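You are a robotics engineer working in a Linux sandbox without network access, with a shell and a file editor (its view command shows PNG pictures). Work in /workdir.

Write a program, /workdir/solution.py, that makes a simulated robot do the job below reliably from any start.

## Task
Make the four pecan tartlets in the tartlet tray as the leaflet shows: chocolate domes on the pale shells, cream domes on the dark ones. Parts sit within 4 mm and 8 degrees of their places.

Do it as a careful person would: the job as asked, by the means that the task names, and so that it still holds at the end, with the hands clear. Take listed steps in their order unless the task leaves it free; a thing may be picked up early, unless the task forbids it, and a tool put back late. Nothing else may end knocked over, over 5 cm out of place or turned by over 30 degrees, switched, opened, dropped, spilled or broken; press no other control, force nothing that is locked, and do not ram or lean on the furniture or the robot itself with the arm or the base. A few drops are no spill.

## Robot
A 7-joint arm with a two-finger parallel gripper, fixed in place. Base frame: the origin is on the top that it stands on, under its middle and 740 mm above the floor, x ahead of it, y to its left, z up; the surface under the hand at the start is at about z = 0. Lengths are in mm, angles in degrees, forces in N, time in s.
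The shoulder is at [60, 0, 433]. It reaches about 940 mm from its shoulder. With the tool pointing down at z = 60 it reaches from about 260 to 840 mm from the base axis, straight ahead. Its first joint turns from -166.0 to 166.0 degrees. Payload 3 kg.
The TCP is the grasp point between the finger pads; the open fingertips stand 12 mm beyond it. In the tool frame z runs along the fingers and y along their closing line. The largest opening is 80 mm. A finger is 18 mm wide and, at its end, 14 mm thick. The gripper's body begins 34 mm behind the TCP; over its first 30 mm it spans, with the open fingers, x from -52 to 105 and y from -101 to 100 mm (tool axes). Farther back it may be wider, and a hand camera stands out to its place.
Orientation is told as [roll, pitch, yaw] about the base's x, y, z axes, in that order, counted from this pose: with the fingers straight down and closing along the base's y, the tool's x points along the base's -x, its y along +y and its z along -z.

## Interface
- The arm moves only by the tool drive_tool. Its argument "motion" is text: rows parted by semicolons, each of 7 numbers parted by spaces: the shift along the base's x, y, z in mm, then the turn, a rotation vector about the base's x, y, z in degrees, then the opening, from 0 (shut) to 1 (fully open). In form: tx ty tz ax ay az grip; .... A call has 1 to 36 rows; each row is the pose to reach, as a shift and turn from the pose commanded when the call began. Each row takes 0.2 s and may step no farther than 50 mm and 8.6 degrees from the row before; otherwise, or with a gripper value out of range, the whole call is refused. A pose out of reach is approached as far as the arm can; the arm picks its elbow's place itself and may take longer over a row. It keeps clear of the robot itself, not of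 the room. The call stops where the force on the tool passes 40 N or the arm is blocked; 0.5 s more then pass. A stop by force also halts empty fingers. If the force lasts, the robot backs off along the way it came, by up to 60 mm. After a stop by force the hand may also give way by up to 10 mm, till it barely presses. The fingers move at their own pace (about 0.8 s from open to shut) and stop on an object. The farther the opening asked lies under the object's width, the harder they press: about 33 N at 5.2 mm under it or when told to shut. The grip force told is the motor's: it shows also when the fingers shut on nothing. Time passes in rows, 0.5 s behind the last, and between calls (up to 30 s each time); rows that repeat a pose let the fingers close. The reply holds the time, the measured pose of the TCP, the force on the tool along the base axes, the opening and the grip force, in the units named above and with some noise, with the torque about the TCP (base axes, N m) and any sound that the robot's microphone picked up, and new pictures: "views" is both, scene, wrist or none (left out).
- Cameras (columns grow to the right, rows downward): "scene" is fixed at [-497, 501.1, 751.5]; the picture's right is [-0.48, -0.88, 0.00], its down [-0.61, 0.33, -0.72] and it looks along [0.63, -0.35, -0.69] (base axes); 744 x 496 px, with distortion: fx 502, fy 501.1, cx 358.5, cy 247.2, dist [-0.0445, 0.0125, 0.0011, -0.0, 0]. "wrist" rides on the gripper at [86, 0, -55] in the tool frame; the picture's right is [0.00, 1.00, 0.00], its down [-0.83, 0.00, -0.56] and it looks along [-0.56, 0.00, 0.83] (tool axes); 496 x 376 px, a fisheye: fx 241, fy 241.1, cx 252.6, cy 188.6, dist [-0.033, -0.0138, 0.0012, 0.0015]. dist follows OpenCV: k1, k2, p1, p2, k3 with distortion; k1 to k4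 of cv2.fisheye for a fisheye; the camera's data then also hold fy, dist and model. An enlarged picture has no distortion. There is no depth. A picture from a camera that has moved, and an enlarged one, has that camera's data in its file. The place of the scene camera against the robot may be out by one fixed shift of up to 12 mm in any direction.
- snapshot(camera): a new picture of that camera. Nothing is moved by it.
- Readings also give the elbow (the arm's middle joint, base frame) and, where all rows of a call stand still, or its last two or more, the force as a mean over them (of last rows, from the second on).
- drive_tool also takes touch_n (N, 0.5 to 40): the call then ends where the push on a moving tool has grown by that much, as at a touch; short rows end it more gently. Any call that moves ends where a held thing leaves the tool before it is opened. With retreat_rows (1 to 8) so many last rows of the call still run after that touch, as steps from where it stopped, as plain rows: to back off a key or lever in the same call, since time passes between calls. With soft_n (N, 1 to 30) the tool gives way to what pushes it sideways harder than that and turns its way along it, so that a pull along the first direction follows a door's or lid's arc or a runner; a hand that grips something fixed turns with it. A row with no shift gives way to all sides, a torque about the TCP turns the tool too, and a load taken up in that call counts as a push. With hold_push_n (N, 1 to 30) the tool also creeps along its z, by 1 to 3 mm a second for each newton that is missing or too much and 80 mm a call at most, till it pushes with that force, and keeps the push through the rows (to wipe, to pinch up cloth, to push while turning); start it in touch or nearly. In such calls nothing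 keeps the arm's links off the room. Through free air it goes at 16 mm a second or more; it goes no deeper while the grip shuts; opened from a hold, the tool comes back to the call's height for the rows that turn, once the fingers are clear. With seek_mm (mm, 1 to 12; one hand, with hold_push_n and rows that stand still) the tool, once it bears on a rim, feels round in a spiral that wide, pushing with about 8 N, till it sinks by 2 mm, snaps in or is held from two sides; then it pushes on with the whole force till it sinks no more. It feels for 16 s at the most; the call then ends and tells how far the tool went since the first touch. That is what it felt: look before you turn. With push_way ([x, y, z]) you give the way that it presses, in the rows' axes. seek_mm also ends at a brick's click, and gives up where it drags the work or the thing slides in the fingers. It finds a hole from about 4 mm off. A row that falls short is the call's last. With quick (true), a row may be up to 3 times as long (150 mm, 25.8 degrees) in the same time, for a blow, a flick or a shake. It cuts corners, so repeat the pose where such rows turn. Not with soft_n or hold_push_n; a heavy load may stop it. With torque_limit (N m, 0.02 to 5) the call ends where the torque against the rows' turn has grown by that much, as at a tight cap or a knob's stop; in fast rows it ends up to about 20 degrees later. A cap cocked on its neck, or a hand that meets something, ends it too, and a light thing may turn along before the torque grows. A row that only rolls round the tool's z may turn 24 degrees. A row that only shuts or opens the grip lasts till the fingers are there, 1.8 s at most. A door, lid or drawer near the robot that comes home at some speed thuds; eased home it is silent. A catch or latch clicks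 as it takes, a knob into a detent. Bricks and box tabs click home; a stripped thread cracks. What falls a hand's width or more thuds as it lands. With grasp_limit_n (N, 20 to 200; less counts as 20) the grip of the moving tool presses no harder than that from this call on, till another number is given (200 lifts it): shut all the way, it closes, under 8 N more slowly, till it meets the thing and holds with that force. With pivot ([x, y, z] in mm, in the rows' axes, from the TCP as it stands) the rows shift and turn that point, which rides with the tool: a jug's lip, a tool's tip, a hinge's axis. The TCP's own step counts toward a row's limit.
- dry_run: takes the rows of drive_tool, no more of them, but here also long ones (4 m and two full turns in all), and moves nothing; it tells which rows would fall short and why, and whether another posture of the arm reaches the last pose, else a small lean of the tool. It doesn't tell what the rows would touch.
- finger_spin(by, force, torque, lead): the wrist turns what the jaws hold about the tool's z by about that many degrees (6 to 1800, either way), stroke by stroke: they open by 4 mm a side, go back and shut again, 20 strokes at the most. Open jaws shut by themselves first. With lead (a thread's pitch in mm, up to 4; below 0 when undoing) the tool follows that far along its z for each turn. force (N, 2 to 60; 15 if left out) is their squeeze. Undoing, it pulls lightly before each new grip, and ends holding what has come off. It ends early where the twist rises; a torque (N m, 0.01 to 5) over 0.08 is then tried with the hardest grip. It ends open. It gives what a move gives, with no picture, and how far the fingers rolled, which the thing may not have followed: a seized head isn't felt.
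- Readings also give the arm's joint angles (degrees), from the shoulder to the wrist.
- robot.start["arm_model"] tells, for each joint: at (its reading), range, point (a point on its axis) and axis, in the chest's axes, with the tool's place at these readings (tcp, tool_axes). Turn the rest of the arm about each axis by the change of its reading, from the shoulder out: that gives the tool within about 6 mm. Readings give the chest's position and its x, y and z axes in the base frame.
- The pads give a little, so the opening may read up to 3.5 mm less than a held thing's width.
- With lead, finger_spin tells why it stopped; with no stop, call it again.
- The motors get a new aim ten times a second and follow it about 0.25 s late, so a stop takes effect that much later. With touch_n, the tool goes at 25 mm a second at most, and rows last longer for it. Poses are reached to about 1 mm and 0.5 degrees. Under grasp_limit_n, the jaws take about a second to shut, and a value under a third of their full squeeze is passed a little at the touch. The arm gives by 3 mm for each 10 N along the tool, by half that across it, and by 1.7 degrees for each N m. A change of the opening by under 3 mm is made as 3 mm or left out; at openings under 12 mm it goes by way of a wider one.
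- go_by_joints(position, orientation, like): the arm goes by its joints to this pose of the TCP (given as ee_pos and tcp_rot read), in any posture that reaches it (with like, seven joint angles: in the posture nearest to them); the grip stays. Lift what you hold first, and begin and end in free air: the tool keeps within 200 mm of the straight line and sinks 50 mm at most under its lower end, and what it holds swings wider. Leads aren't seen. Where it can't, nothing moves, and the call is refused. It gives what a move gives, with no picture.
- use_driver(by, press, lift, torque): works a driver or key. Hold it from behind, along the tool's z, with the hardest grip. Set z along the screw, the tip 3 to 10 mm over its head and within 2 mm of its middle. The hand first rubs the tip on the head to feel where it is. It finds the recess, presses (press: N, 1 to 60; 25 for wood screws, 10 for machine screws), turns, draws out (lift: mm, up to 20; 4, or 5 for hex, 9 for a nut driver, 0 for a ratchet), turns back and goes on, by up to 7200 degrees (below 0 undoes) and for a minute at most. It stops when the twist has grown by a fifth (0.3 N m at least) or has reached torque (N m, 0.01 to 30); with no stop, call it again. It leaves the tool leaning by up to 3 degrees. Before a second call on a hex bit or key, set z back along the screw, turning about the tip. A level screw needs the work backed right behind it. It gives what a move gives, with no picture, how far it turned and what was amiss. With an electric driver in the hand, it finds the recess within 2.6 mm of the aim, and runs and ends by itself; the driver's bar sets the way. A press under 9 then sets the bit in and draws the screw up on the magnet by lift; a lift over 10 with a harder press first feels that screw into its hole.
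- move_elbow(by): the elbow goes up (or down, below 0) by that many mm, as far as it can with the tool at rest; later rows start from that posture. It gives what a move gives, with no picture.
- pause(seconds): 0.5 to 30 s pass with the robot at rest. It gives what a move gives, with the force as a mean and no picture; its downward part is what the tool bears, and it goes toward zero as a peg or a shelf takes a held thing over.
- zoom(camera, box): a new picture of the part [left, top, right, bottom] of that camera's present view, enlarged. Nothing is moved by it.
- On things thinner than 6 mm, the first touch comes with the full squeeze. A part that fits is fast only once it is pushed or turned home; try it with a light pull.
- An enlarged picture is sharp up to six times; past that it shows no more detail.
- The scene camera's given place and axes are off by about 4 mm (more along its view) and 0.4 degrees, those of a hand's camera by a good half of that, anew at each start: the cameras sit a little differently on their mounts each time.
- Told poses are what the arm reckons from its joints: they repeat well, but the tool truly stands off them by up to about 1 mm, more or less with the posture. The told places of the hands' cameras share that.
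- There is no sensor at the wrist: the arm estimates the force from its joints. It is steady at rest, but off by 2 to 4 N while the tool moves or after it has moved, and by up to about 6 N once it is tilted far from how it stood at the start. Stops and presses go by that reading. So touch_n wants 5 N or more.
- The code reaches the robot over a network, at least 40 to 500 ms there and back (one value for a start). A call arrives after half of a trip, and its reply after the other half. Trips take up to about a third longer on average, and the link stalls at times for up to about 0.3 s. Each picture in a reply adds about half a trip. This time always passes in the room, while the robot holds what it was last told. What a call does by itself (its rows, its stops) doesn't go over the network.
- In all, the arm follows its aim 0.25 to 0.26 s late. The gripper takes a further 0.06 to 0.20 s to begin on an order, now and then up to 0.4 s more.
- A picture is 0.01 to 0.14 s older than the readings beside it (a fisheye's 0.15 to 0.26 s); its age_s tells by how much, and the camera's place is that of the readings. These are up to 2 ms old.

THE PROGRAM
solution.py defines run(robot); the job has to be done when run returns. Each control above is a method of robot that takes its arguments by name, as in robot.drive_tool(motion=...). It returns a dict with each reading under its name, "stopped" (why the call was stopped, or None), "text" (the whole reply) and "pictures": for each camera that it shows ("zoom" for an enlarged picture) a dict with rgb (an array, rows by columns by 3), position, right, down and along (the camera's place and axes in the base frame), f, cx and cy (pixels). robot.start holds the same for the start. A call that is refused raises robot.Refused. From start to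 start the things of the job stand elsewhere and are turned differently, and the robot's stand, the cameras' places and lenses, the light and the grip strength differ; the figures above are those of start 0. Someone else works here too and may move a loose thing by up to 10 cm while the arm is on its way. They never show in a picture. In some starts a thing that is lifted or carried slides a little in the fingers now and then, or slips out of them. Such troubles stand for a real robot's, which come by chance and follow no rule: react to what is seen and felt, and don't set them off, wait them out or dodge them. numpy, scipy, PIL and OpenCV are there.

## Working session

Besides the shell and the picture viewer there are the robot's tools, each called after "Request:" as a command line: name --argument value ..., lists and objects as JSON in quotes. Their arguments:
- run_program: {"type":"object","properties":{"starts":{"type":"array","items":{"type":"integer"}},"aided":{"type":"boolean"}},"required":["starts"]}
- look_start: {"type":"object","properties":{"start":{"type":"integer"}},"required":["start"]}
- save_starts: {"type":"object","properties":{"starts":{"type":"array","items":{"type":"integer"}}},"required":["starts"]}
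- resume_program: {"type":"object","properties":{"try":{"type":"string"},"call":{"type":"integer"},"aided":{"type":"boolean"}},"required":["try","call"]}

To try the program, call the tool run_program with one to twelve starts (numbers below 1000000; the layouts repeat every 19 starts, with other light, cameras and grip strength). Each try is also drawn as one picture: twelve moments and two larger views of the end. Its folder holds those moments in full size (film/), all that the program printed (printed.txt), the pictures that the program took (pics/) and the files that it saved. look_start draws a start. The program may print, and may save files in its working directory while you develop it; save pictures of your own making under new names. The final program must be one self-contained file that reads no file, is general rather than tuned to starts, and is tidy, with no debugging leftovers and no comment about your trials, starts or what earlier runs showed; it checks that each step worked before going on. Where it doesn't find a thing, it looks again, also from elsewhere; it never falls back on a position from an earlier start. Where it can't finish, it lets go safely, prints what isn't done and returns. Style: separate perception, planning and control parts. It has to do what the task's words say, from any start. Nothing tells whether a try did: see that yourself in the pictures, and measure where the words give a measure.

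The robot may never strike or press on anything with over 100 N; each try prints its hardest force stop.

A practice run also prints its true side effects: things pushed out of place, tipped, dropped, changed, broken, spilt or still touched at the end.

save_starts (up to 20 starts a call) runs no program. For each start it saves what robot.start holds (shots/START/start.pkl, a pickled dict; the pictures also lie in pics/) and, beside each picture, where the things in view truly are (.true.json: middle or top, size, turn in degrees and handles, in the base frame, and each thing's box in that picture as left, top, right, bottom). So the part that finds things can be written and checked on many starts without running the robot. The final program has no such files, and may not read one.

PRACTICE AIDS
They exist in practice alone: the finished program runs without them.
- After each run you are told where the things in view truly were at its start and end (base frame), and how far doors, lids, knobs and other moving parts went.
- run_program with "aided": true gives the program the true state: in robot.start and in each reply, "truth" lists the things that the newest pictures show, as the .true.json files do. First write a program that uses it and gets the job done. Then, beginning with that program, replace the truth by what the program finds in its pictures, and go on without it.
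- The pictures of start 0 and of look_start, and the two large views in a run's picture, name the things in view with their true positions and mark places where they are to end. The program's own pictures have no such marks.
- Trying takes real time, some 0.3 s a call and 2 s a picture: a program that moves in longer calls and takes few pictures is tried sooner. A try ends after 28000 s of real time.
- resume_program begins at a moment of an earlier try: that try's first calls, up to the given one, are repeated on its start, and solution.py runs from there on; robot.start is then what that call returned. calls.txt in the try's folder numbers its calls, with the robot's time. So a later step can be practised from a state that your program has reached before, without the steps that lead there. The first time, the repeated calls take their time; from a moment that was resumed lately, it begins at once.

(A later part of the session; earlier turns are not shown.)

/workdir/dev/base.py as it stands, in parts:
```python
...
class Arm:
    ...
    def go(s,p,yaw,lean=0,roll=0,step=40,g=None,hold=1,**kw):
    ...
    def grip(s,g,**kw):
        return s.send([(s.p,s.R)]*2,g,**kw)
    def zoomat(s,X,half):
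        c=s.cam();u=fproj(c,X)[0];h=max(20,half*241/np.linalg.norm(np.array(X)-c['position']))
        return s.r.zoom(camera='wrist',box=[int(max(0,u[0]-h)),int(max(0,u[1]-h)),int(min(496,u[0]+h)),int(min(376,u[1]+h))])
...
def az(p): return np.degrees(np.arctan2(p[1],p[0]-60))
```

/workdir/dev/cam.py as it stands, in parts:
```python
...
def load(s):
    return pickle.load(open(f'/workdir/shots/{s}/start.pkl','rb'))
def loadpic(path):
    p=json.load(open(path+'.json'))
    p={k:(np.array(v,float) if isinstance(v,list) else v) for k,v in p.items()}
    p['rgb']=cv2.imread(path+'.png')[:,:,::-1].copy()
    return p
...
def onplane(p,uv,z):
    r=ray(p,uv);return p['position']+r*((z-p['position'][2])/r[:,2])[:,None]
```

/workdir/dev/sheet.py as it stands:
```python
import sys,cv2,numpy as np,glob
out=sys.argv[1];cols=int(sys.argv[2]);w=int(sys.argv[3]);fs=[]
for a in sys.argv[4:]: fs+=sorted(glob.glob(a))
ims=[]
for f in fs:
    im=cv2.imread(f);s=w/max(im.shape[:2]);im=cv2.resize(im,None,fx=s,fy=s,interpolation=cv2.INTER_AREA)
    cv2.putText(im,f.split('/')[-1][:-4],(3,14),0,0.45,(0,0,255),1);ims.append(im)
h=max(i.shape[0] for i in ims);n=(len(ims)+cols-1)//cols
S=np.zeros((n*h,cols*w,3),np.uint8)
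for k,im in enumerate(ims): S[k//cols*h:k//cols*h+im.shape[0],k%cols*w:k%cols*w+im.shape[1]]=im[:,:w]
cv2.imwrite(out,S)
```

```bash
cd /workdir && cat > dev/kin0.py <<'E'
import sys;sys.path.insert(0,'dev')
from cam import *
from scipy.spatial.transform import Rotation as Ro
T0=np.diag([-1.,1,-1])
class Kin:
    def __init__(s,start):
        m=start['arm_model'];A=np.array(start['chest axes']);o=np.array(start['chest position'])
        s.q0=np.array(m['at']);s.lim=np.array(m['range']);s.pt=np.array(m['point'])@A+o
        s.ax=np.array(m['axis'])@A;s.ax/=np.linalg.norm(s.ax,axis=1,keepdims=True)
        s.tcp=np.array(m['tcp'])@A+o;s.R=(np.array(m['tool_axes'])@A).T
        s.K=np.array([np.cross(np.eye(3),a) for a in s.ax]);s.K2=s.K@s.K
    def fk(s,q):
        q=np.atleast_2d(q);d=np.radians(q-s.q0);n=len(q)
        R=np.tile(np.eye(3),(n,1,1));t=np.zeros((n,3));P=[];A=[]
        for j in range(7):
            p=R@s.pt[j]+t;P.append(p);A.append(R@s.ax[j])
            R=R@(np.eye(3)+np.sin(d[:,j])[:,None,None]*s.K[j]+(1-np.cos(d[:,j]))[:,None,None]*s.K2[j])
            t=p-R@s.pt[j]
        return R@s.tcp+t,R@s.R,np.stack(P,1),np.stack(A,1)
    def ik(s,p,R,q,fix=None,it=60):
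        q=np.array(q,float)
        for _ in range(it):
            x,Rc,P,A=s.fk(q)
            e=np.concatenate([(p-x)/300,Ro.from_matrix(R@Rc.transpose(0,2,1)).as_rotvec()],1)
            J=np.concatenate([np.cross(A,x[:,None]-P)/300,A],2).transpose(0,2,1)
            if fix is not None: J[:,:,fix]=0
            dq=(J.transpose(0,2,1)@np.linalg.solve(J@J.transpose(0,2,1)+1e-3*np.eye(6),e[:,:,None]))[:,:,0]
            dq*=np.minimum(1,0.3/np.maximum(np.abs(dq).max(1,keepdims=True),1e-9))
            q+=np.degrees(dq)
        return q,np.linalg.norm(e,axis=1)
def ori(yaw,lean=0,roll=0): return Ro.from_euler('xyz',[roll,-lean,yaw],degrees=True).as_matrix()@T0
if __name__=='__main__':
    K=Kin(load(1))
    print(K.fk([[17.9, 49.5, 8.7, 89.4, -6.7, 75.5, 4.1],[-13.3, 8.3, 5.4, 159.1, -151.3, 2.9, -28.0],[-164.2, -19.4, 81.5, 161.0, -114.8, -21.8, -64.1],[31.4, 33.2, -8.3, 147.6, -12.2, -21.1, 12.3]])[0])
    np.set_printoptions(precision=0,suppress=True,linewidth=200)
    j5=np.arange(-160,1,20.)
    for r,z,lean in [(125,25,25),(125,80,25),(125,140,25),(155,25,15),(155,25,25),(155,100,25),(200,25,0),(200,25,15),(200,120,0),(240,25,0),(240,25,25),(240,120,25),(300,25,0)]:
        q=np.array([[0,25,0,165,a,5,-180-a] for a in j5])
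        q,e=K.ik(np.array([60+r,0,z]),ori(180,lean),q,fix=4)
        P=K.fk(q)[2]
        print(r,z,lean)
        for a,b,c in zip(q,e,P):
            m=np.minimum(a-K.lim[:,0],K.lim[:,1]-a).min()
            if b<1e-3 and m>0: print('   ',a,'margin %.0f'%m,'wrist',c[4],'elbow',c[3])
E
python3 dev/kin0.py
```

```text
[[ 573.58371746  240.66133408  123.60716058]
 [ 334.67925842    3.20960425  156.84076614]
 [ 170.69647942 -272.8442218   217.44599151]
 [ 486.26841399  201.84107044  104.18477945]]
125 25 25
    [   2.   51.   -7.  143. -160.  -12.  -24.] margin 4 wrist [345. -36. 179.] elbow [357.   2. 569.]
    [   5.   50.  -14.  146. -140.  -12.  -48.] margin 21 wrist [326. -65. 187.] elbow [355.   6. 573.]
    [   8.   50.  -20.  150. -120.  -13.  -70.] margin 20 wrist [300. -83. 200.] elbow [353.  14. 577.]
    [  16.   51.  -26.  155. -100.  -18.  -90.] margin 15 wrist [272. -88. 213.] elbow [351.  43. 574.]
    [  -6.   43.  -13.  162.  -80.   -2. -117.] margin 12 wrist [236. -78. 229.] elbow [332. -44. 609.]
    [   2.   43.  -16.  166.  -60.   -6. -133.] margin 8 wrist [218. -64. 238.] elbow [334. -14. 610.]
    [   2.   42.  -12.  169.  -40.   -7. -150.] margin 5 wrist [203. -44. 245.] elbow [332.  -6. 614.]
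    [   2.   41.   -7.  171.  -20.   -7. -165.] margin 3 wrist [195. -22. 249.] elbow [330.  -2. 617.]
    [  -0.   41.   -0.  172.    0.   -7. -180.] margin 2 wrist [193.   0. 250.] elbow [329.  -0. 618.]
125 80 25
    [   7.   40.  -11.  149. -160.  -17.  -24.] margin 4 wrist [345. -36. 234.] elbow [326.  15. 623.]
    [  14.   41.  -23.  152. -140.  -19.  -48.] margin 14 wrist [326. -65. 243.] elbow [324.  35. 623.]
    [  25.   43.  -35.  157. -120.  -23.  -69.] margin 10 wrist [300. -82. 255.] elbow [321.  70. 616.]
    [ -57.   30.   26.  171.  -80.   26. -127.] margin 3 wrist [224. -70. 290.] elbow [ 211. -164.  671.]
    [ -21.   25.   -0.  174.  -60.   10. -139.] margin 0 wrist [212. -57. 296.] elbow [253. -73. 686.]
125 140 25
    [  17.   28.  -22.  155. -160.  -25.  -25.] margin 4 wrist [345. -37. 294.] elbow [278.  34. 674.]
    [  34.   33.  -42.  158. -140.  -28.  -49.] margin 5 wrist [325. -66. 303.] elbow [276.  78. 665.]
155 25 15
    [  -3.   45.   -4.  146. -160.   -4.  -26.] margin 4 wrist [345. -39. 204.] elbow [342. -19. 597.]
    [  -7.   44.   -6.  150. -140.   -2.  -52.] margin 24 wrist [321. -70. 211.] elbow [336. -44. 603.]
    [ -21.   42.   -0.  155. -120.    6.  -80.] margin 19 wrist [283. -87. 221.] elbow [314. -99. 613.]
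    [  27.   52.  -32.  165.  -60.  -30. -124.] margin 3 wrist [221. -73. 238.] elbow [340.  96. 572.]
    [  15.   46.  -21.  169.  -40.  -22. -146.] margin 5 wrist [198. -49. 244.] elbow [338.  44. 599.]
    [   7.   43.  -11.  172.  -20.  -20. -164.] margin 2 wrist [187. -25. 247.] elbow [335.  19. 608.]
    [  -0.   42.   -0.  172.    0.  -20. -180.] margin 2 wrist [184.   0. 248.] elbow [334.  -0. 610.]
155 25 25
    [   5.   51.   -9.  139. -160.  -17.  -23.] margin 4 wrist [376. -34. 178.] elbow [357.  11. 568.]
    [  10.   51.  -17.  141. -140.  -18.  -45.] margin 15 wrist [359. -62. 186.] elbow [356.  27. 569.]
    [  17.   53.  -26.  146. -120.  -22.  -66.] margin 11 wrist [335. -80. 197.] elbow [353.  55. 566.]
    [ -34.   41.   10.  160.  -80.   17. -122.] margin 14 wrist [260. -75. 232.] elbow [ 291. -137.  619.]
    [ -11.   39.   -5.  163.  -60.    4. -135.] margin 11 wrist [246. -62. 239.] elbow [318. -59. 625.]
    [  -4.   39.   -7.  166.  -40.    0. -150.] margin 8 wrist [233. -43. 245.] elbow [321. -29. 628.]
    [  -1.   38.   -4.  168.  -20.   -1. -165.] margin 6 wrist [225. -22. 249.] elbow [321. -12. 630.]
    [  -0.   38.   -0.  168.    0.   -2. -180.] margin 6 wrist [223.   0. 250.] elbow [320.   0. 630.]
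155 100 25
    [  11.   37.  -15.  147. -160.  -24.  -23.] margin 4 wrist [376. -35. 253.] elbow [314.  28. 636.]
    [  23.   40.  -31.  150. -140.  -27.  -46.] margin 6 wrist [358. -63. 262.] elbow [312.  64. 631.]
    [ -91.   42.   56.  170.  -80.   49. -130.] margin 4 wrist [252. -68. 311.] elbow [ 126. -245.  638.]
    [ -58.   22.   35.  172.  -60.   26. -140.] margin 2 wrist [241. -56. 316.] elbow [ 197. -130.  700.]
200 25 0
    [ -17.   40.    6.  151. -160.   11.  -32.] margin 4 wrist [335. -47. 232.] elbow [316. -69. 624.]
    [ -45.   42.   20.  155. -140.   21.  -69.] margin 19 wrist [292. -82. 232.] elbow [ 271. -172.  614.]
200 25 15
    [   1.   46.   -6.  139. -160.  -11.  -24.] margin 4 wrist [391. -36. 204.] elbow [345.  -2. 593.]
    [   2.   46.  -12.  142. -140.  -10.  -47.] margin 23 wrist [371. -65. 209.] elbow [343.  -5. 597.]
    [   3.   44.  -16.  147. -120.  -10.  -70.] margin 23 wrist [342. -83. 217.] elbow [339.  -8. 603.]
    [  -0.   42.  -15.  152. -100.   -7.  -94.] margin 22 wrist [308. -88. 226.] elbow [332. -23. 613.]
    [  12.   44.  -24.  156.  -80.  -14. -110.] margin 18 wrist [284. -82. 233.] elbow [335.  22. 608.]
    [   7.   41.  -19.  161.  -60.  -12. -131.] margin 13 wrist [258. -67. 240.] elbow [329.   8. 619.]
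    [   5.   40.  -14.  165.  -40.  -11. -148.] margin 9 wrist [241. -47. 244.] elbow [324.   5. 625.]
    [   3.   39.   -7.  167.  -20.  -11. -164.] margin 7 wrist [232. -24. 247.] elbow [322.   2. 628.]
    [  -0.   38.   -0.  167.    0.  -11. -180.] margin 7 wrist [229.   0. 248.] elbow [321.  -0. 630.]
200 120 0
    [  -5.   19.   -3.  159. -160.   -3.  -28.] margin 4 wrist [338. -41. 327.] elbow [238. -20. 706.]
    [ -15.   17.   -2.  162. -140.   -1.  -56.] margin 12 wrist [309. -73. 327.] elbow [227. -46. 710.]
    [ -46.   17.   21.  168. -120.    7.  -86.] margin 6 wrist [266. -88. 327.] elbow [196. -99. 713.]
240 25 0
    [ -10.   40.    2.  144. -160.    5.  -29.] margin 4 wrist [377. -42. 232.] elbow [323. -45. 621.]
    [ -27.   40.   10.  148. -140.   10.  -59.] margin 24 wrist [345. -75. 232.] elbow [ 304. -109.  621.]
    [  13.   45.  -15.  166.  -20.  -32. -160.] margin 1 wrist [217. -30. 232.] elbow [338.  44. 598.]
    [  -0.   44.   -0.  167.    0.  -31. -180.] margin 2 wrist [212.   0. 232.] elbow [338.  -0. 604.]
240 25 25
    [   9.   54.  -12.  124. -160.  -29.  -20.] margin 4 wrist [462. -30. 178.] elbow [362.  31. 553.]
    [  19.   56.  -24.  127. -140.  -33.  -39.] margin 0 wrist [449. -56. 184.] elbow [359.  68. 546.]
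    [ -68.   56.   42.  150.  -80.   48. -128.] margin 24 wrist [339. -70. 235.] elbow [ 220. -254.  561.]
    [ -40.   41.   22.  152.  -60.   26. -138.] margin 22 wrist [329. -59. 240.] elbow [ 284. -146.  621.]
    [ -21.   37.   10.  155.  -40.   17. -151.] margin 19 wrist [318. -42. 245.] elbow [303. -80. 636.]
    [  -9.   36.    3.  156.  -20.   13. -166.] margin 18 wrist [310. -22. 249.] elbow [309. -36. 641.]
    [  -0.   35.   -0.  157.    0.   12. -180.] margin 17 wrist [308.   0. 250.] elbow [311.   0. 643.]
240 120 25
    [ -99.   71.   70.  158.  -80.   79. -128.] margin 16 wrist [338. -69. 331.] elbow [  90. -316.  509.]
    [ -82.   38.   62.  160.  -60.   49. -139.] margin 14 wrist [328. -58. 335.] elbow [ 164. -213.  657.]
    [ -62.   22.   49.  163.  -40.   35. -152.] margin 11 wrist [317. -41. 340.] elbow [ 194. -122.  705.]
    [ -36.   15.   30.  165.  -20.   29. -166.] margin 9 wrist [310. -21. 344.] elbow [205. -55. 721.]
    [   0.   12.   -0.  165.    0.   28. -180.] margin 9 wrist [308.   0. 345.] elbow [207.   0. 725.]
300 25 0
    [  -3.   43.   -2.  134. -160.   -4.  -25.] margin 4 wrist [440. -37. 232.] elbow [334. -19. 610.]
    [  -9.   42.   -2.  137. -140.   -2.  -50.] margin 24 wrist [416. -68. 232.] elbow [328. -45. 614.]
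    [ -26.   41.    9.  143. -120.    7.  -79.] margin 31 wrist [377. -86. 232.] elbow [ 308. -104.  618.]
    [  29.   50.  -35.  152.  -60.  -31. -119.] margin 2 wrist [318. -77. 232.] elbow [333.  99. 583.]
    [  16.   43.  -21.  157.  -40.  -23. -143.] margin 10 wrist [290. -53. 232.] elbow [331.  44. 610.]
    [   7.   41.  -11.  159.  -20.  -21. -162.] margin 12 wrist [276. -27. 232.] elbow [328.  19. 619.]
    [  -0.   40.   -0.  160.    0.  -20. -180.] margin 13 wrist [272.   0. 232.] elbow [327.  -0. 621.]
```

```bash
cd /workdir && cat > dev/t.py <<'E'
import sys;sys.path.insert(0,'dev')
from cam import *
p=loadpic('runs/005_start1/pics/038_zoom')
hsv=cv2.cvtColor(p['rgb'],cv2.COLOR_RGB2HSV)
k=496/400
c,s=np.cos(np.radians(-130)),np.sin(np.radians(-130));R=np.array([[c,-s],[s,c]])
def loc(uv,z=15): return ((onplane(p,np.array(uv)*k,z)[:,:2]-[328,4])@R).round(1).tolist()
print(loc([(167,25),(356,155),(227,319),(65,242)]))
print(loc([(189,113),(281,171),(139,204),(224,250)]))
print(loc([(155,113),(224,113),(189,77),(189,149)]))
print(loc([(85,223),(233,297),(225,313),(76,241)]))
E
python3 dev/t.py
sed -n '/^class Kin/,/^def ori/p' dev/kin0.py | head -n -1 > dev/kinpart.py
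cat dev/base.py dev/kinpart.py > solution.py; cat >> solution.py <<'E'
import time
def run(robot):
    A=Arm(robot);T=robot.start['truth'];K=Kin(robot.start)
    def gj(p,yaw,lean,j5):
        a=az(p);q=np.array([[a,30,0,150,j5,0,a-yaw-j5]])
        q,e=K.ik(np.array(p,float),ori(yaw,lean).as_matrix()@T0,q,fix=4)
        t=time.time();c=A.last['clock'];q0=np.array(A.last['joint angles']);p0=A.p
        try:
            A.last=robot.go_by_joints(position=list(map(float,p)),orientation=[0,-lean,(yaw+180)%360-180],like=q[0].tolist())
        except robot.Refused as x: print('REFUSED',x)
        A.yaw=yaw
        print('gj',p,q[0].round(0),e.round(4),'->',A.p,A.last['tcp_rot'],A.last['joint angles'],'dq %.0f dp %.0f dt %.1f real %.1f'%(np.abs(q0-q).max(),np.linalg.norm(p0-A.p),A.last['clock']-c,time.time()-t),A.last['stopped'])
    def st(n): print(n,A.p,A.last['tcp_rot'],A.last['joint angles'],A.last['wrist_force'],A.last['gripper_width'],A.last['grip_force'],A.last['clock'],A.last['stopped'])
    def pic(): A.zoomat(A.p+[0,0,-12],50)
    c,s=np.cos(np.radians(-89)),np.sin(np.radians(-89))
    W=np.array([272+c*-43-s*54,222+s*-43+c*54]);print(W)
    Y=az(W)
    for X,top,d,w,seat in [((218,391),25,5,57,24),((347,487),21,3.5,48,26),((262,-191),24,12,42,42)]:
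        y=az(X)
        if X[1]<0: gj([*W,150],Y,0,0);A.go([*X,150],y)
        else: gj([*X,150],y,0,0)
        A.go([*X,top+40],y,g=w+16);pic()
        A.go([*X,top-d+12],y,step=15);st('down')
        t=time.time();A.grip(0,grasp_limit_n=20);st('grip');print(time.time()-t);pic()
        A.go([*X,90],y,step=15);st('lift');pic()
        t=time.time();A.go([*W,90],Y,step=25);st('over');print(time.time()-t);pic()
        A.go([*W,seat-d+12+5],Y,step=15);st('near');pic()
        A.go([*W,seat-d+12-5],Y,step=1,touch_n=5);st('touch');print(A.last['text']);pic()
        A.grip(w+10);st('open');pic()
        A.go([*W,100],Y,step=15);pic()
        robot.snapshot(camera='scene')
    gj([380,100,150],90,0,-60)
    gj([340,2,120],183,10,-130)
    gj([215,2,75],183,25,-130)
    A.grip(48);pic()
    L=np.radians(25)
    P=np.array([189+2.5,2,14.7])-ori(183,25).as_matrix()@T0@[9,0,12]
    A.go(P,183,25,step=10);st('down');pic()
    A.grip(0);st('grip');pic()
    A.go(P+[25,0,55],183,25,step=10);st('lift');pic()
    Q=np.array([W[0]+2.5,W[1],42.7])-ori(181,25).as_matrix()@T0@[9,0,12]
    gj(list(Q+[0,0,30]),181,25,-100);pic()
    A.go(Q+[0,0,4],181,25,step=10);st('near');pic()
    A.go(Q+[0,0,-5],181,25,step=1,touch_n=5);st('touch');pic()
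    A.grip(45);pic()
    A.go(Q+[10,0,50],181,25,step=10);pic()
    r=robot.snapshot(camera='scene')
    print(r['truth'])
E
```

```text
[[-89.8, 101.0], [90.0, 100.4], [89.9, -100.2], [-89.1, -100.9]]
[[-46.6, 57.4], [44.1, 57.1], [-46.6, -31.7], [43.1, -32.3]]
[[-69.6, 43.6], [-22.8, 71.6], [-59.4, 79.8], [-32.5, 32.9]]
[[-80.5, -73.3], [80.0, -73.4], [83.9, -94.6], [-80.7, -94.7]]
```

```bash
cd /workdir && sed -i 's/272+c\*-43-s\*54,222+s\*-43+c\*54/272+c*-45-s*57,222+s*-45+c*57/' solution.py
```

```text
(no output)
```

Request:
run_program --starts '[6]' --aided true

```text
start 6: the program crashed; ended at 99 s after 76 calls; force stops 0; side effects: tl shell1 broken; tl pecan0 is still touched; picture: runs/006_start6/film.png
truly, at the start (base frame, mm): tartlet tray middle [272.0, 222.0, 8.0], turned -89.0 degrees; plain tartlet shell middle [160.0, 606.0, 15.0], turned -132.0 degrees; pecan filling disc middle [282.0, 582.0, 14.0], turned 60.0 degrees; chocolate dome middle [335.0, -98.0, 13.0], turned -44.0 degrees; pecan half middle [189.0, 2.0, 19.0], turned -87.0 degrees; cocoa tartlet shell middle [218.0, 391.0, 16.0], turned -81.0 degrees; pecan filling disc middle [146.0, 500.0, 11.0], turned 91.0 degrees; bourbon cream dome middle [262.0, -191.0, 15.0], turned -88.0 degrees; pecan half middle [188.0, -73.0, 19.0], turned -95.0 degrees; cocoa tartlet shell middle [406.0, 629.0, 10.0], turned -104.0 degrees; pecan filling disc middle [347.0, 487.0, 14.0], turned -95.0 degrees; pecan half middle [187.0, -147.0, 19.0], turned -87.0 degrees; plain tartlet shell middle [101.0, 288.0, 10.0], turned -94.0 degrees; pecan filling disc middle [393.0, 721.0, 8.0], turned 41.0 degrees; chocolate dome middle [238.0, -267.0, 15.0], turned -180.0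 degrees; pecan half middle [185.0, -222.0, 19.0], turned -95.0 degrees
truly, at the end (base frame, mm): tartlet tray middle [272.0, 222.0, 8.0], turned -89.0 degrees; plain tartlet shell middle [160.0, 606.0, 15.0], turned -132.0 degrees; pecan filling disc middle [282.0, 582.0, 14.0], turned 60.0 degrees; chocolate dome middle [335.0, -98.0, 13.0], turned -44.0 degrees; pecan half middle [288.0, 181.0, 54.0], turned -88.0 degrees; cocoa tartlet shell middle [324.0, 272.0, 17.0], turned -107.0 degrees; pecan filling disc middle [146.0, 500.0, 11.0], turned 91.0 degrees; bourbon cream dome middle [329.0, 268.0, 42.0], turned 0.0 degrees; pecan half middle [188.0, -73.0, 19.0], turned -95.0 degrees; cocoa tartlet shell middle [406.0, 629.0, 10.0], turned -104.0 degrees; pecan filling disc middle [324.0, 272.0, 26.0], turned -107.0 degrees; bourbon cream dome middle [134.0, -294.0, 13.0], turned -73.0 degrees; pecan half middle [187.0, -147.0, 19.0], turned -87.0 degrees; plain tartlet shell middle [101.0, 288.0, 10.0], turned -94.0 degrees; pecan filling disc middle [393.0, 721.0, 8.0], turned 41.0 degrees; chocolate dome middle [238.0, -267.0, 15.0], turned -180.0 degrees
  149. -130.  -26.  -57.] [0.] -> [214.4   2.2  75.3] [-0.1, -24.9, -176.8] [25.8, 44.9, -31.8, 149.2, -129.8, -25.6, -57.7] dq 10 dp 133 dt 1.4 real 0.5 None
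down [189.    1.8  29.5] [0.0, -25.0, -177.2] [11.8, 49.7, -20.6, 149.3, -124.1, -14.8, -65.8] [-2.0, -1.6, 0.5] 47.6 0.1 82.7 None
grip [189.    1.8  29.5] [0.0, -25.0, -177.3] [11.8, 49.7, -20.6, 149.3, -124.1, -14.8, -65.8] [-2.2, -1.9, 0.4] 29.2 20.6 85.3 None
lift [213.3   1.5  83.7] [0.0, -24.9, -176.8] [27.5, 43.7, -33.5, 150.1, -130.6, -26.5, -57.2] [-2.3, -0.6, 0.0] 29.2 20.9 88.0 None
REFUSED it found no way there; nothing moved
gj [np.float64(327.62107930568783), np.float64(267.93408665031365), np.float64(87.3792578001061)] [  84.   79.  -59.  113. -100.  -80.  -24.] [0.] -> [213.3   1.5  83.7] [0.0, -24.9, -176.8] [27.5, 43.7, -33.5, 150.1, -130.6, -26.5, -57.2] dq 56 dp 0 dt 0.0 real 0.2 None
off [327.62107931 267.93408665  61.3792578 ] [281.6 163.   70.2] clock: 93.4 | ee_pos: [281.6, 163.0, 70.2] | tcp_rot: [-0.1, -24.6, -178.0] | wrist_force: [-1.8, -1.3, -0.1] | ft_torque: [0.22, -0.37, -0.16] | gripper_width: 29.2 | grip_force: 21.0 | joint angles: [24.1, 46.8, 0.6, 124.5, -163.3, -32.6, 6.7] | elbow: [320.8, 117.9, 588.9] | out of reach, approached as far as the arm can: row 19 (row 19: joint 5, 6 at its end (1 is at the shoulder); short by 8.0 mm and 0.0 degrees) | joints allow a turn about the tool's z of: [110.0, -210.0] | chest position: [0.2, 0.0, 433.0] | chest axes: [[1.0, 0.0, 0.0], [0.0, 1.0, 0.0], [0.0, 0.0, 1.0]]
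near [281.6 163.   70.2] [-0.1, -24.6, -178.0] [24.1, 46.8, 0.6, 124.5, -163.3, -32.6, 6.7] [-1.8, -1.3, -0.1] 29.2 21.0 93.4 None
Traceback (most recent call last):
  File "solution.py", line 128, in run
    A.go(Q+[0,0,-5],181,25,step=1,touch_n=5);st('touch');pic()
    ~~~~^^^^^^^^^^^^^^^^^^^^^^^^^^^^^^^^^^^^
  File "solution.py", line 44, in go
    r=s.send(P+[P[-1]]*hold,g,**kw)
  File "solution.py", line 34, in send
    s.last=s.r.drive_tool(motion=m,**kw)
           ~~~~~~~~~~~~~~^^^^^^^^^^^^^^^
Refused: row 1 steps farther than a row can; nothing moved
```

```bash
cd /workdir; cut -c1-330 runs/006*/printed.txt; python3 dev/sheet.py view/a.png 8 240 'runs/006*/pics/*zoom.png'
```

```text
[328.20596033 267.98793345]
gj [218, 391, 150] [ 68.  16.   0. 151.   0.  13.   0.] [0.] -> [217.8 390.7 149.4] [-0.1, 0.2, 68.0] [68.9, 16.4, -0.7, 150.8, 0.6, 13.1, -0.4] dq 43 dp 236 dt 1.9 real 0.4 None
down [217.7 391.3  32.3] [0.3, 0.2, 67.9] [67.4, 39.2, 0.5, 142.5, 0.3, -1.5, -0.4] [-0.8, -0.3, 0.8] 73.0 0.0 5.2 None
grip [217.7 391.3  32.2] [0.3, 0.2, 67.9] [67.4, 39.2, 0.5, 142.5, 0.3, -1.5, -0.4] [-0.7, -0.3, 0.6] 50.8 19.3 7.5 None
0.9197018146514893
lift [218.1 391.1  90.2] [-0.4, 0.0, 68.4] [68.9, 28.0, -0.8, 147.5, -0.2, 4.5, 0.0] [-0.3, 1.0, -0.3] 44.4 16.5 9.6 None
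over [328.5 267.7  89.9] [0.2, 0.0, 45.0] [45.3, 25.8, 0.4, 154.6, 3.6, -0.5, -2.9] [-1.6, 0.6, -0.3] 44.4 16.8 12.2 None
1.073777198791504
near [328.5 267.9  36. ] [0.2, 0.0, 45.0] [44.6, 37.4, 0.9, 149.8, 3.3, -7.2, -3.0] [-0.3, 0.0, 0.5] 44.4 16.6 14.3 None
STOP stopped in row 5: the force on the tool changed by as much as was asked; the commanded pose now lies on the row's line, as far along as the tool got
off [328.20596033 267.98793345  26.        ] [328.  268.7  33.4] clock: 16.4 | ee_pos: [328.0, 268.7, 33.4] | tcp_rot: [0.2, 0.0, 45.0] | wrist_force: [-0.1, -0.1, 0.8] | ft_torque: [0.08, -0.03, -0.05] | gripper_width: 44.4 | grip_force: 16.7 | joint angles: [44.7, 37.9, 1.0, 149.5, 3.4, -7.4, -2.9] | elbow: [243.0, 182.9, 632.
touch [328.  268.7  33.4] [0.2, 0.0, 45.0] [44.7, 37.9, 1.0, 149.5, 3.4, -7.4, -2.9] [-0.1, -0.1, 0.8] 44.4 16.7 16.4 stopped in row 5: the force on the tool changed by as much as was asked; the commanded pose now lies on the row's line, as far along as the tool got
clock: 16.4
ee_pos: [328.0, 268.7, 33.4]
tcp_rot: [0.2, 0.0, 45.0]
wrist_force: [-0.1, -0.1, 0.8]
ft_torque: [0.08, -0.03, -0.05]
gripper_width: 44.4
grip_force: 16.7
joint angles: [44.7, 37.9, 1.0, 149.5, 3.4, -7.4, -2.9]
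elbow: [243.0, 182.9, 632.0]
joints allow a turn about the tool's z of: [180.0, -270.0]
chest position: [0.2, 0.0, 433.0]
chest axes: [[1.0, 0.0, 0.0], [0.0, 1.0, 0.0], [0.0, 0.0, 1.0]]
stopped in row 5: the force on the tool changed by as much as was asked; the commanded pose now lies on the row's line, as far along as the tool got
open [328.  268.7  33.3] [0.2, 0.0, 45.0] [44.7, 37.9, 1.0, 149.5, 3.4, -7.4, -2.9] [0.1, 0.1, 1.0] 67.4 0.0 18.3 None
gj [347, 487, 150] [ 60.  31.   0. 123.   0.  27.   0.] [0.] -> [347.  487.1 149.9] [0.0, 0.1, 59.5] [59.7, 30.5, -0.2, 122.8, 0.2, 26.8, -0.2] dq 32 dp 226 dt 2.7 real 0.5 None
down [347.2 487.2  29.5] [0.0, 0.1, 59.5] [59.3, 48.2, 0.2, 115.5, -0.4, 16.4, 0.3] [-1.6, 0.2, 0.3] 64.4 0.0 26.6 None
grip [347.2 487.3  29.5] [0.0, 0.0, 59.5] [59.3, 48.2, 0.2, 115.5, -0.4, 16.3, 0.3] [-1.7, 0.1, 0.4] 42.2 17.8 29.1 None
0.9161443710327148
lift [347.3 486.7  90.1] [0.0, -0.1, 59.5] [59.0, 39.0, 0.4, 120.2, -0.6, 20.7, 0.4] [-1.8, 1.1, 0.6] 42.2 17.5 31.4 None
over [328.2 268.2  90.4] [0.2, 0.0, 45.0] [44.8, 25.7, 0.5, 154.7, 1.9, -0.4, -1.6] [-1.4, 0.9, 0.0] 42.2 17.6 34.4 None
1.1264336109161377
near [328.1 268.4  39.2] [0.0, -0.3, 45.0] [45.0, 36.7, 0.4, 150.3, 1.9, -7.4, -1.5] [-1.6, -0.1, 0.8] 42.2 17.1 36.5 None
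STOP stopped in row 4: the force on the tool changed by as much as was asked; the commanded pose now lies on the row's line, as far along as the tool got
off [328.20596033 267.98793345  29.5       ] [328.  268.5  38.3] clock: 38.4 | ee_pos: [328.0, 268.5, 38.3] | tcp_rot: [0.0, -0.3, 45.0] | wrist_force: [-1.4, -0.6, 1.1] | ft_torque: [0.1, -0.19, 0.07] | gripper_width: 42.2 | grip_force: 17.3 | joint angles: [45.0, 36.9, 0.4, 150.1, 1.9, -7.4, -1.5] | elbow: [240.1, 181.1, 636.0
touch [328.  268.5  38.3] [0.0, -0.3, 45.0] [45.0, 36.9, 0.4, 150.1, 1.9, -7.4, -1.5] [-1.4, -0.6, 1.1] 42.2 17.3 38.4 stopped in row 4: the force on the tool changed by as much as was asked; the commanded pose now lies on the row's line, as far along as the tool got
clock: 38.4
ee_pos: [328.0, 268.5, 38.3]
tcp_rot: [0.0, -0.3, 45.0]
wrist_force: [-1.4, -0.6, 1.1]
ft_torque: [0.1, -0.19, 0.07]
gripper_width: 42.2
grip_force: 17.3
joint angles: [45.0, 36.9, 0.4, 150.1, 1.9, -7.4, -1.5]
elbow: [240.1, 181.1, 636.0]
joints allow a turn about the tool's z of: [180.0, -270.0]
chest position: [0.2, 0.0, 433.0]
chest axes: [[1.0, 0.0, 0.0], [0.0, 1.0, 0.0], [0.0, 0.0, 1.0]]
stopped in row 4: the force on the tool changed by as much as was asked; the commanded pose now lies on the row's line, as far along as the tool got
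open [328.  268.6  38.4] [-0.4, -0.1, 45.0] [46.1, 36.9, -0.3, 150.1, 2.2, -7.0, -1.3] [-0.4, -0.5, 1.3] 58.1 0.1 40.2 None
gj [np.float64(328.2059603342365), np.float64(267.9879334489628), 150] [ 45.  13.   0. 158.   0.   9.   0.] [0.] -> [328.3 268.2 150.1] [0.2, 0.1, 45.0] [45.1, 12.6, 0.0, 158.3, 1.4, 9.3, -1.2] dq 11 dp 51 dt 2.1 real 0.4 None
down [ 262.6 -190.2   23.4] [0.1, -0.2, -43.6] [26.5, 54.0, -39.0, 151.2, 118.1, 35.2, -78.3] [-0.1, 1.2, -0.1] 58.2 0.1 51.8 None
grip [ 262.4 -190.4   23.4] [0.2, 0.3, -43.5] [26.2, 53.9, -39.1, 151.1, 117.1, 35.3, -77.9] [-0.9, 1.0, 0.4] 37.6 17.7 54.3 None
0.9481732845306396
lift [ 261.7 -190.9   89.6] [0.1, -0.2, -43.4] [32.4, 39.8, -48.5, 159.1, 104.9, 29.7, -72.0] [-0.4, -0.2, -0.7] 37.6 17.1 56.6 None
over [328.5 268.3  90.9] [-0.3, 0.1, 45.2] [78.2, 29.5, -19.7, 148.1, 66.4, 10.2, -50.3] [-1.9, -0.4, -0.2] 37.6 17.1 61.9 None
1.7134053707122803
off [328.20596033 267.98793345  47.        ] [328.6 267.5  49.2] clock: 63.7 | ee_pos: [328.6, 267.5, 49.2] | tcp_rot: [0.1, 0.0, 44.7] | wrist_force: [-1.6, -0.4, 8.1] | ft_torque: [0.12, -0.04, 0.03] | gripper_width: 37.6 | grip_force: 17.0 | joint angles: [71.3, 37.4, -12.1, 141.8, 79.8, 7.5, -62.8] | elbow: [157.9, 237.1, 63
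near [328.6 267.5  49.2] [0.1, 0.0, 44.7] [71.3, 37.4, -12.1, 141.8, 79.8, 7.5, -62.8] [-1.6, -0.4, 8.1] 37.6 17.0 63.7 None
STOP stopped in row 2: the force on the tool changed by as much as was asked; the commanded pose now lies on the row's line, as far along as the tool got
off [328.20596033 267.98793345  37.        ] [328.9 267.3  49.2] clock: 65.4 | ee_pos: [328.9, 267.3, 49.2] | tcp_rot: [0.1, 0.0, 44.7] | wrist_force: [-0.3, -0.6, 3.0] | ft_torque: [0.15, -0.01, -0.02] | gripper_width: 37.6 | grip_force: 17.1 | joint angles: [71.3, 37.4, -12.2, 141.8, 79.6, 7.6, -62.6] | elbow: [159.1, 237.0, 6
touch [328.9 267.3  49.2] [0.1, 0.0, 44.7] [71.3, 37.4, -12.2, 141.8, 79.6, 7.6, -62.6] [-0.3, -0.6, 3.0] 37.6 17.1 65.4 stopped in row 2: the force on the tool changed by as much as was asked; the commanded pose now lies on the row's line, as far along as the tool got
clock: 65.4
ee_pos: [328.9, 267.3, 49.2]
tcp_rot: [0.1, 0.0, 44.7]
wrist_force: [-0.3, -0.6, 3.0]
ft_torque: [0.15, -0.01, -0.02]
gripper_width: 37.6
grip_force: 17.1
joint angles: [71.3, 37.4, -12.2, 141.8, 79.6, 7.6, -62.6]
elbow: [159.1, 237.0, 635.0]
joints allow a turn about the tool's z of: [180.0, -270.0]
chest position: [0.2, 0.0, 433.0]
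chest axes: [[1.0, 0.0, 0.0], [0.0, 1.0, 0.0], [0.0, 0.0, 1.0]]
stopped in row 2: the force on the tool changed by as much as was asked; the commanded pose now lies on the row's line, as far along as the tool got
open [328.8 267.   48.8] [0.1, 0.0, 44.7] [71.2, 37.5, -12.1, 141.8, 79.8, 7.5, -62.8] [0.0, -0.2, 0.1] 51.6 0.0 67.2 None
gj [380, 100, 150] [-45.  17.  47. 161. -60.  15. -29.] [0.] -> [379.9 100.1 150. ] [-0.2, 0.0, 90.1] [-42.6, 16.5, 45.5, 161.0, -59.0, 13.7, -30.2] dq 124 dp 183 dt 5.0 real 1.0 None
gj [340, 2, 120] [  34.   37.  -42.  141. -130.  -30.  -55.] [0.] -> [339.7   2.2 120.2] [-0.1, -9.8, -176.9] [32.9, 36.4, -41.3, 141.4, -130.8, -29.5, -54.7] dq 88 dp 110 dt 3.4 real 0.8 None
gj [215, 2, 75] [  26.   45.  -32.  149. -130.  -26.  -57.] [0.] -> [214.4   2.2  75.3] [-0.1, -24.9, -176.8] [25.8, 44.9, -31.8, 149.2, -129.8, -25.6, -57.7] dq 10 dp 133 dt 1.4 real 0.5 None
down [189.    1.8  29.5] [0.0, -25.0, -177.2] [11.8, 49.7, -20.6, 149.3, -124.1, -14.8, -65.8] [-2.0, -1.6, 0.5] 47.6 0.1 82.7 None
grip [189.    1.8  29.5] [0.0, -25.0, -177.3] [11.8, 49.7, -20.6, 149.3, -124.1, -14.8, -65.8] [-2.2, -1.9, 0.4] 29.2 20.6 85.3 None
lift [213.3   1.5  83.7] [0.0, -24.9, -176.8] [27.5, 43.7, -33.5, 150.1, -130.6, -26.5, -57.2] [-2.3, -0.6, 0.0] 29.2 20.9 88.0 None
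REFUSED it found no way there; nothing moved
gj [np.float64(327.62107930568783), np.float64(267.93408665031365), np.float64(87.3792578001061)] [  84.   79.  -59.  113. -100.  -80.  -24.] [0.] -> [213.3   1.5  83.7] [0.0, -24.9, -176.8] [27.5, 43.7, -33.5, 150.1, -130.6, -26.5, -57.2] dq 56 dp 0 dt 0.0 real 0.2 None
off [327.62107931 267.93408665  61.3792578 ] [281.6 163.   70.2] clock: 93.4 | ee_pos: [281.6, 163.0, 70.2] | tcp_rot: [-0.1, -24.6, -178.0] | wrist_force: [-1.8, -1.3, -0.1] | ft_torque: [0.22, -0.37, -0.16] | gripper_width: 29.2 | grip_force: 21.0 | joint angles: [24.1, 46.8, 0.6, 124.5, -163.3, -32.6, 6.7] | elbow: [320.8, 11
near [281.6 163.   70.2] [-0.1, -24.6, -178.0] [24.1, 46.8, 0.6, 124.5, -163.3, -32.6, 6.7] [-1.8, -1.3, -0.1] 29.2 21.0 93.4 None
Traceback (most recent call last):
  File "solution.py", line 128, in run
    A.go(Q+[0,0,-5],181,25,step=1,touch_n=5);st('touch');pic()
    ~~~~^^^^^^^^^^^^^^^^^^^^^^^^^^^^^^^^^^^^
  File "solution.py", line 44, in go
    r=s.send(P+[P[-1]]*hold,g,**kw)
  File "solution.py", line 34, in send
    s.last=s.r.drive_tool(motion=m,**kw)
           ~~~~~~~~~~~~~~^^^^^^^^^^^^^^^
Refused: row 1 steps farther than a row can; nothing moved
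```

View /workdir/view/a.png

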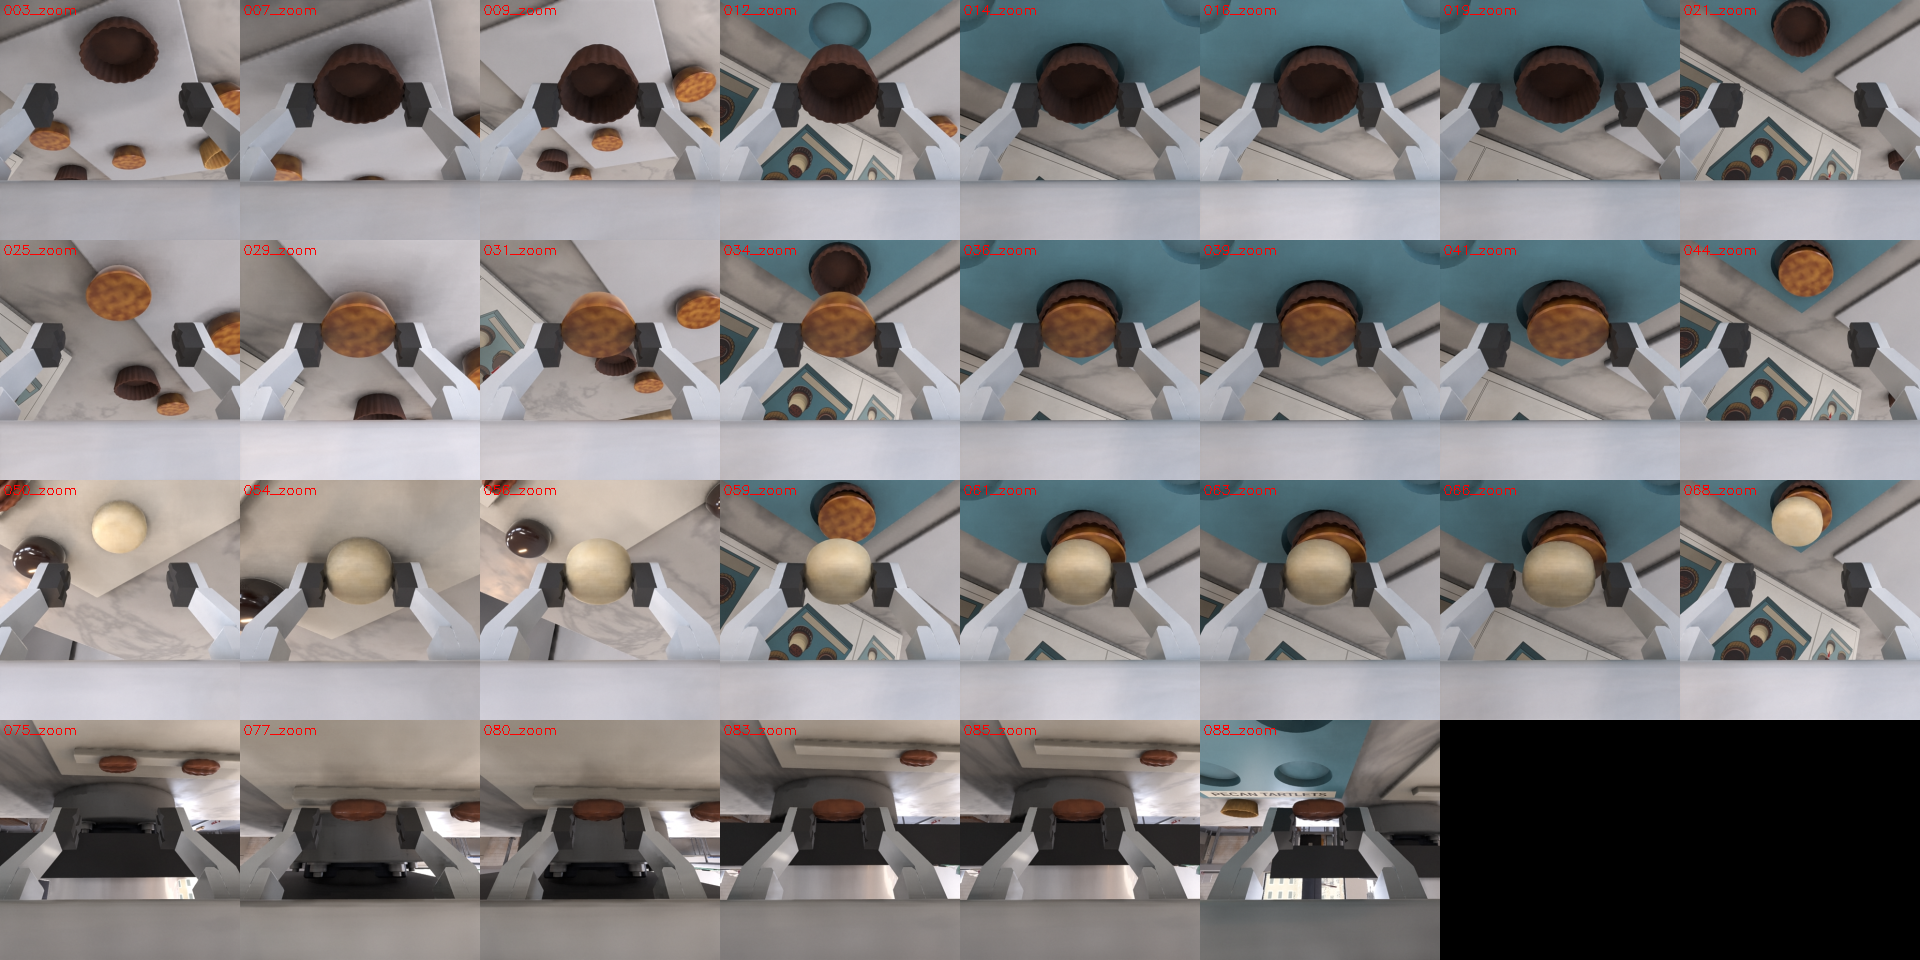

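```bash
cd /workdir && cat dev/base.py dev/kinpart.py > solution.py; cat >> solution.py <<'E'
import time
def run(robot):
    A=Arm(robot);T=robot.start['truth'];K=Kin(robot.start)
    def gj(p,yaw,lean,j5):
        a=az(p);q=np.array([[a,30,0,150,j5,0,a-yaw-j5]])
        q,e=K.ik(np.array(p,float),ori(yaw,lean).as_matrix()@T0,q,fix=4)
        A.last=robot.go_by_joints(position=list(map(float,p)),orientation=[0,-lean,(yaw+180)%360-180],like=q[0].tolist())
        A.yaw=yaw
    def st(n): print('  ',n,'z',A.p[2],'asked',A.g,'w',A.last['gripper_width'],'F',A.last['grip_force'],A.last['stopped'])
    def pic(): A.zoomat(A.p+[0,0,-12],50)
    for X,top,d,w,gs in [((66,544),19,6,57,[57,56,55]),((50,327),19,6,57,[54]),((213,288),25,6,57,[53]),((322,424),25,6,57,[52]),
                        ((536,348),15,4,48,[48,47,46]),((180,661),15,4,48,[45]),((424,603),15,4,48,[44]),((223,382),21,4,48,[43]),
                        ((398,-109),18,14,42,[42,41,40,39,38])]:
        y=az(X);print(X)
        gj([*X,150],y,0,0)
        A.go([*X,top+40],y,g=w+12)
        A.go([*X,top-d+12],y,step=15)
        for g in gs:
            A.grip(g);st('grip')
            A.last=robot.pause(seconds=1);st('wait')
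            A.go([*X,top-d+12+15],y,step=5);st('lift');pic()
            A.last=robot.pause(seconds=3);st('wait')
            A.go([*X,top-d+12+0.5],y,step=5);st('down')
            A.grip(w+8)
        A.go([*X,100],y)
E
```

```text
(no output)
```

Request:
run_program --starts '[2]'

```text
start 2: the program crashed; ended at 0 s after 0 calls; force stops 0; side effects: none; picture: runs/007_start2/film.png
truly, at the start (base frame, mm): tartlet tray middle [313.0, 131.0, 8.0], turned -97.0 degrees; plain tartlet shell middle [66.0, 544.0, 10.0], turned 4.0 degrees; pecan filling disc middle [536.0, 348.0, 8.0], turned 168.0 degrees; chocolate dome middle [398.0, -109.0, 9.0], turned 109.0 degrees; pecan half middle [215.0, -58.0, 19.0], turned -86.0 degrees; cocoa tartlet shell middle [50.0, 327.0, 10.0], turned -41.0 degrees; pecan filling disc middle [180.0, 661.0, 8.0], turned -155.0 degrees; bourbon cream dome middle [337.0, -21.0, 15.0], turned 21.0 degrees; pecan half middle [215.0, -133.0, 19.0], turned -94.0 degrees; cocoa tartlet shell middle [213.0, 288.0, 16.0], turned 0.0 degrees; pecan filling disc middle [424.0, 603.0, 8.0], turned 33.0 degrees; bourbon cream dome middle [180.0, -382.0, 9.0], turned -52.0 degrees; pecan half middle [215.0, -207.0, 19.0], turned -86.0 degrees; plain tartlet shell middle [322.0, 424.0, 16.0], turned 124.0 degrees; pecan filling disc middle [223.0, 382.0, 14.0], turned -89.0 degrees; chocolate dome middle [328.0, -289.0, 15.0], turned 133.0 degrees
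truly, at the end (base frame, mm): tartlet tray middle [313.0, 131.0, 8.0], turned -97.0 degrees; plain tartlet shell middle [66.0, 544.0, 10.0], turned 4.0 degrees; pecan filling disc middle [536.0, 348.0, 8.0], turned 168.0 degrees; chocolate dome middle [398.0, -109.0, 9.0], turned 109.0 degrees; pecan half middle [215.0, -58.0, 19.0], turned -86.0 degrees; cocoa tartlet shell middle [50.0, 327.0, 10.0], turned -41.0 degrees; pecan filling disc middle [180.0, 661.0, 8.0], turned -155.0 degrees; bourbon cream dome middle [337.0, -21.0, 15.0], turned 21.0 degrees; pecan half middle [215.0, -133.0, 19.0], turned -94.0 degrees; cocoa tartlet shell middle [213.0, 288.0, 16.0], turned 0.0 degrees; pecan filling disc middle [424.0, 603.0, 8.0], turned 33.0 degrees; bourbon cream dome middle [180.0, -382.0, 9.0], turned -52.0 degrees; pecan half middle [215.0, -207.0, 19.0], turned -86.0 degrees; plain tartlet shell middle [322.0, 424.0, 16.0], turned 124.0 degrees; pecan filling disc middle [223.0, 382.0, 14.0], turned -89.0 degrees; chocolate dome middle [328.0, -289.0, 15.0], turned 133.0 degrees
Traceback (most recent call last):
  File "solution.py", line 87, in run
    A=Arm(robot);T=robot.start['truth'];K=Kin(robot.start)
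                   ~~~~~~~~~~~^^^^^^^^^
KeyError: 'truth'
```

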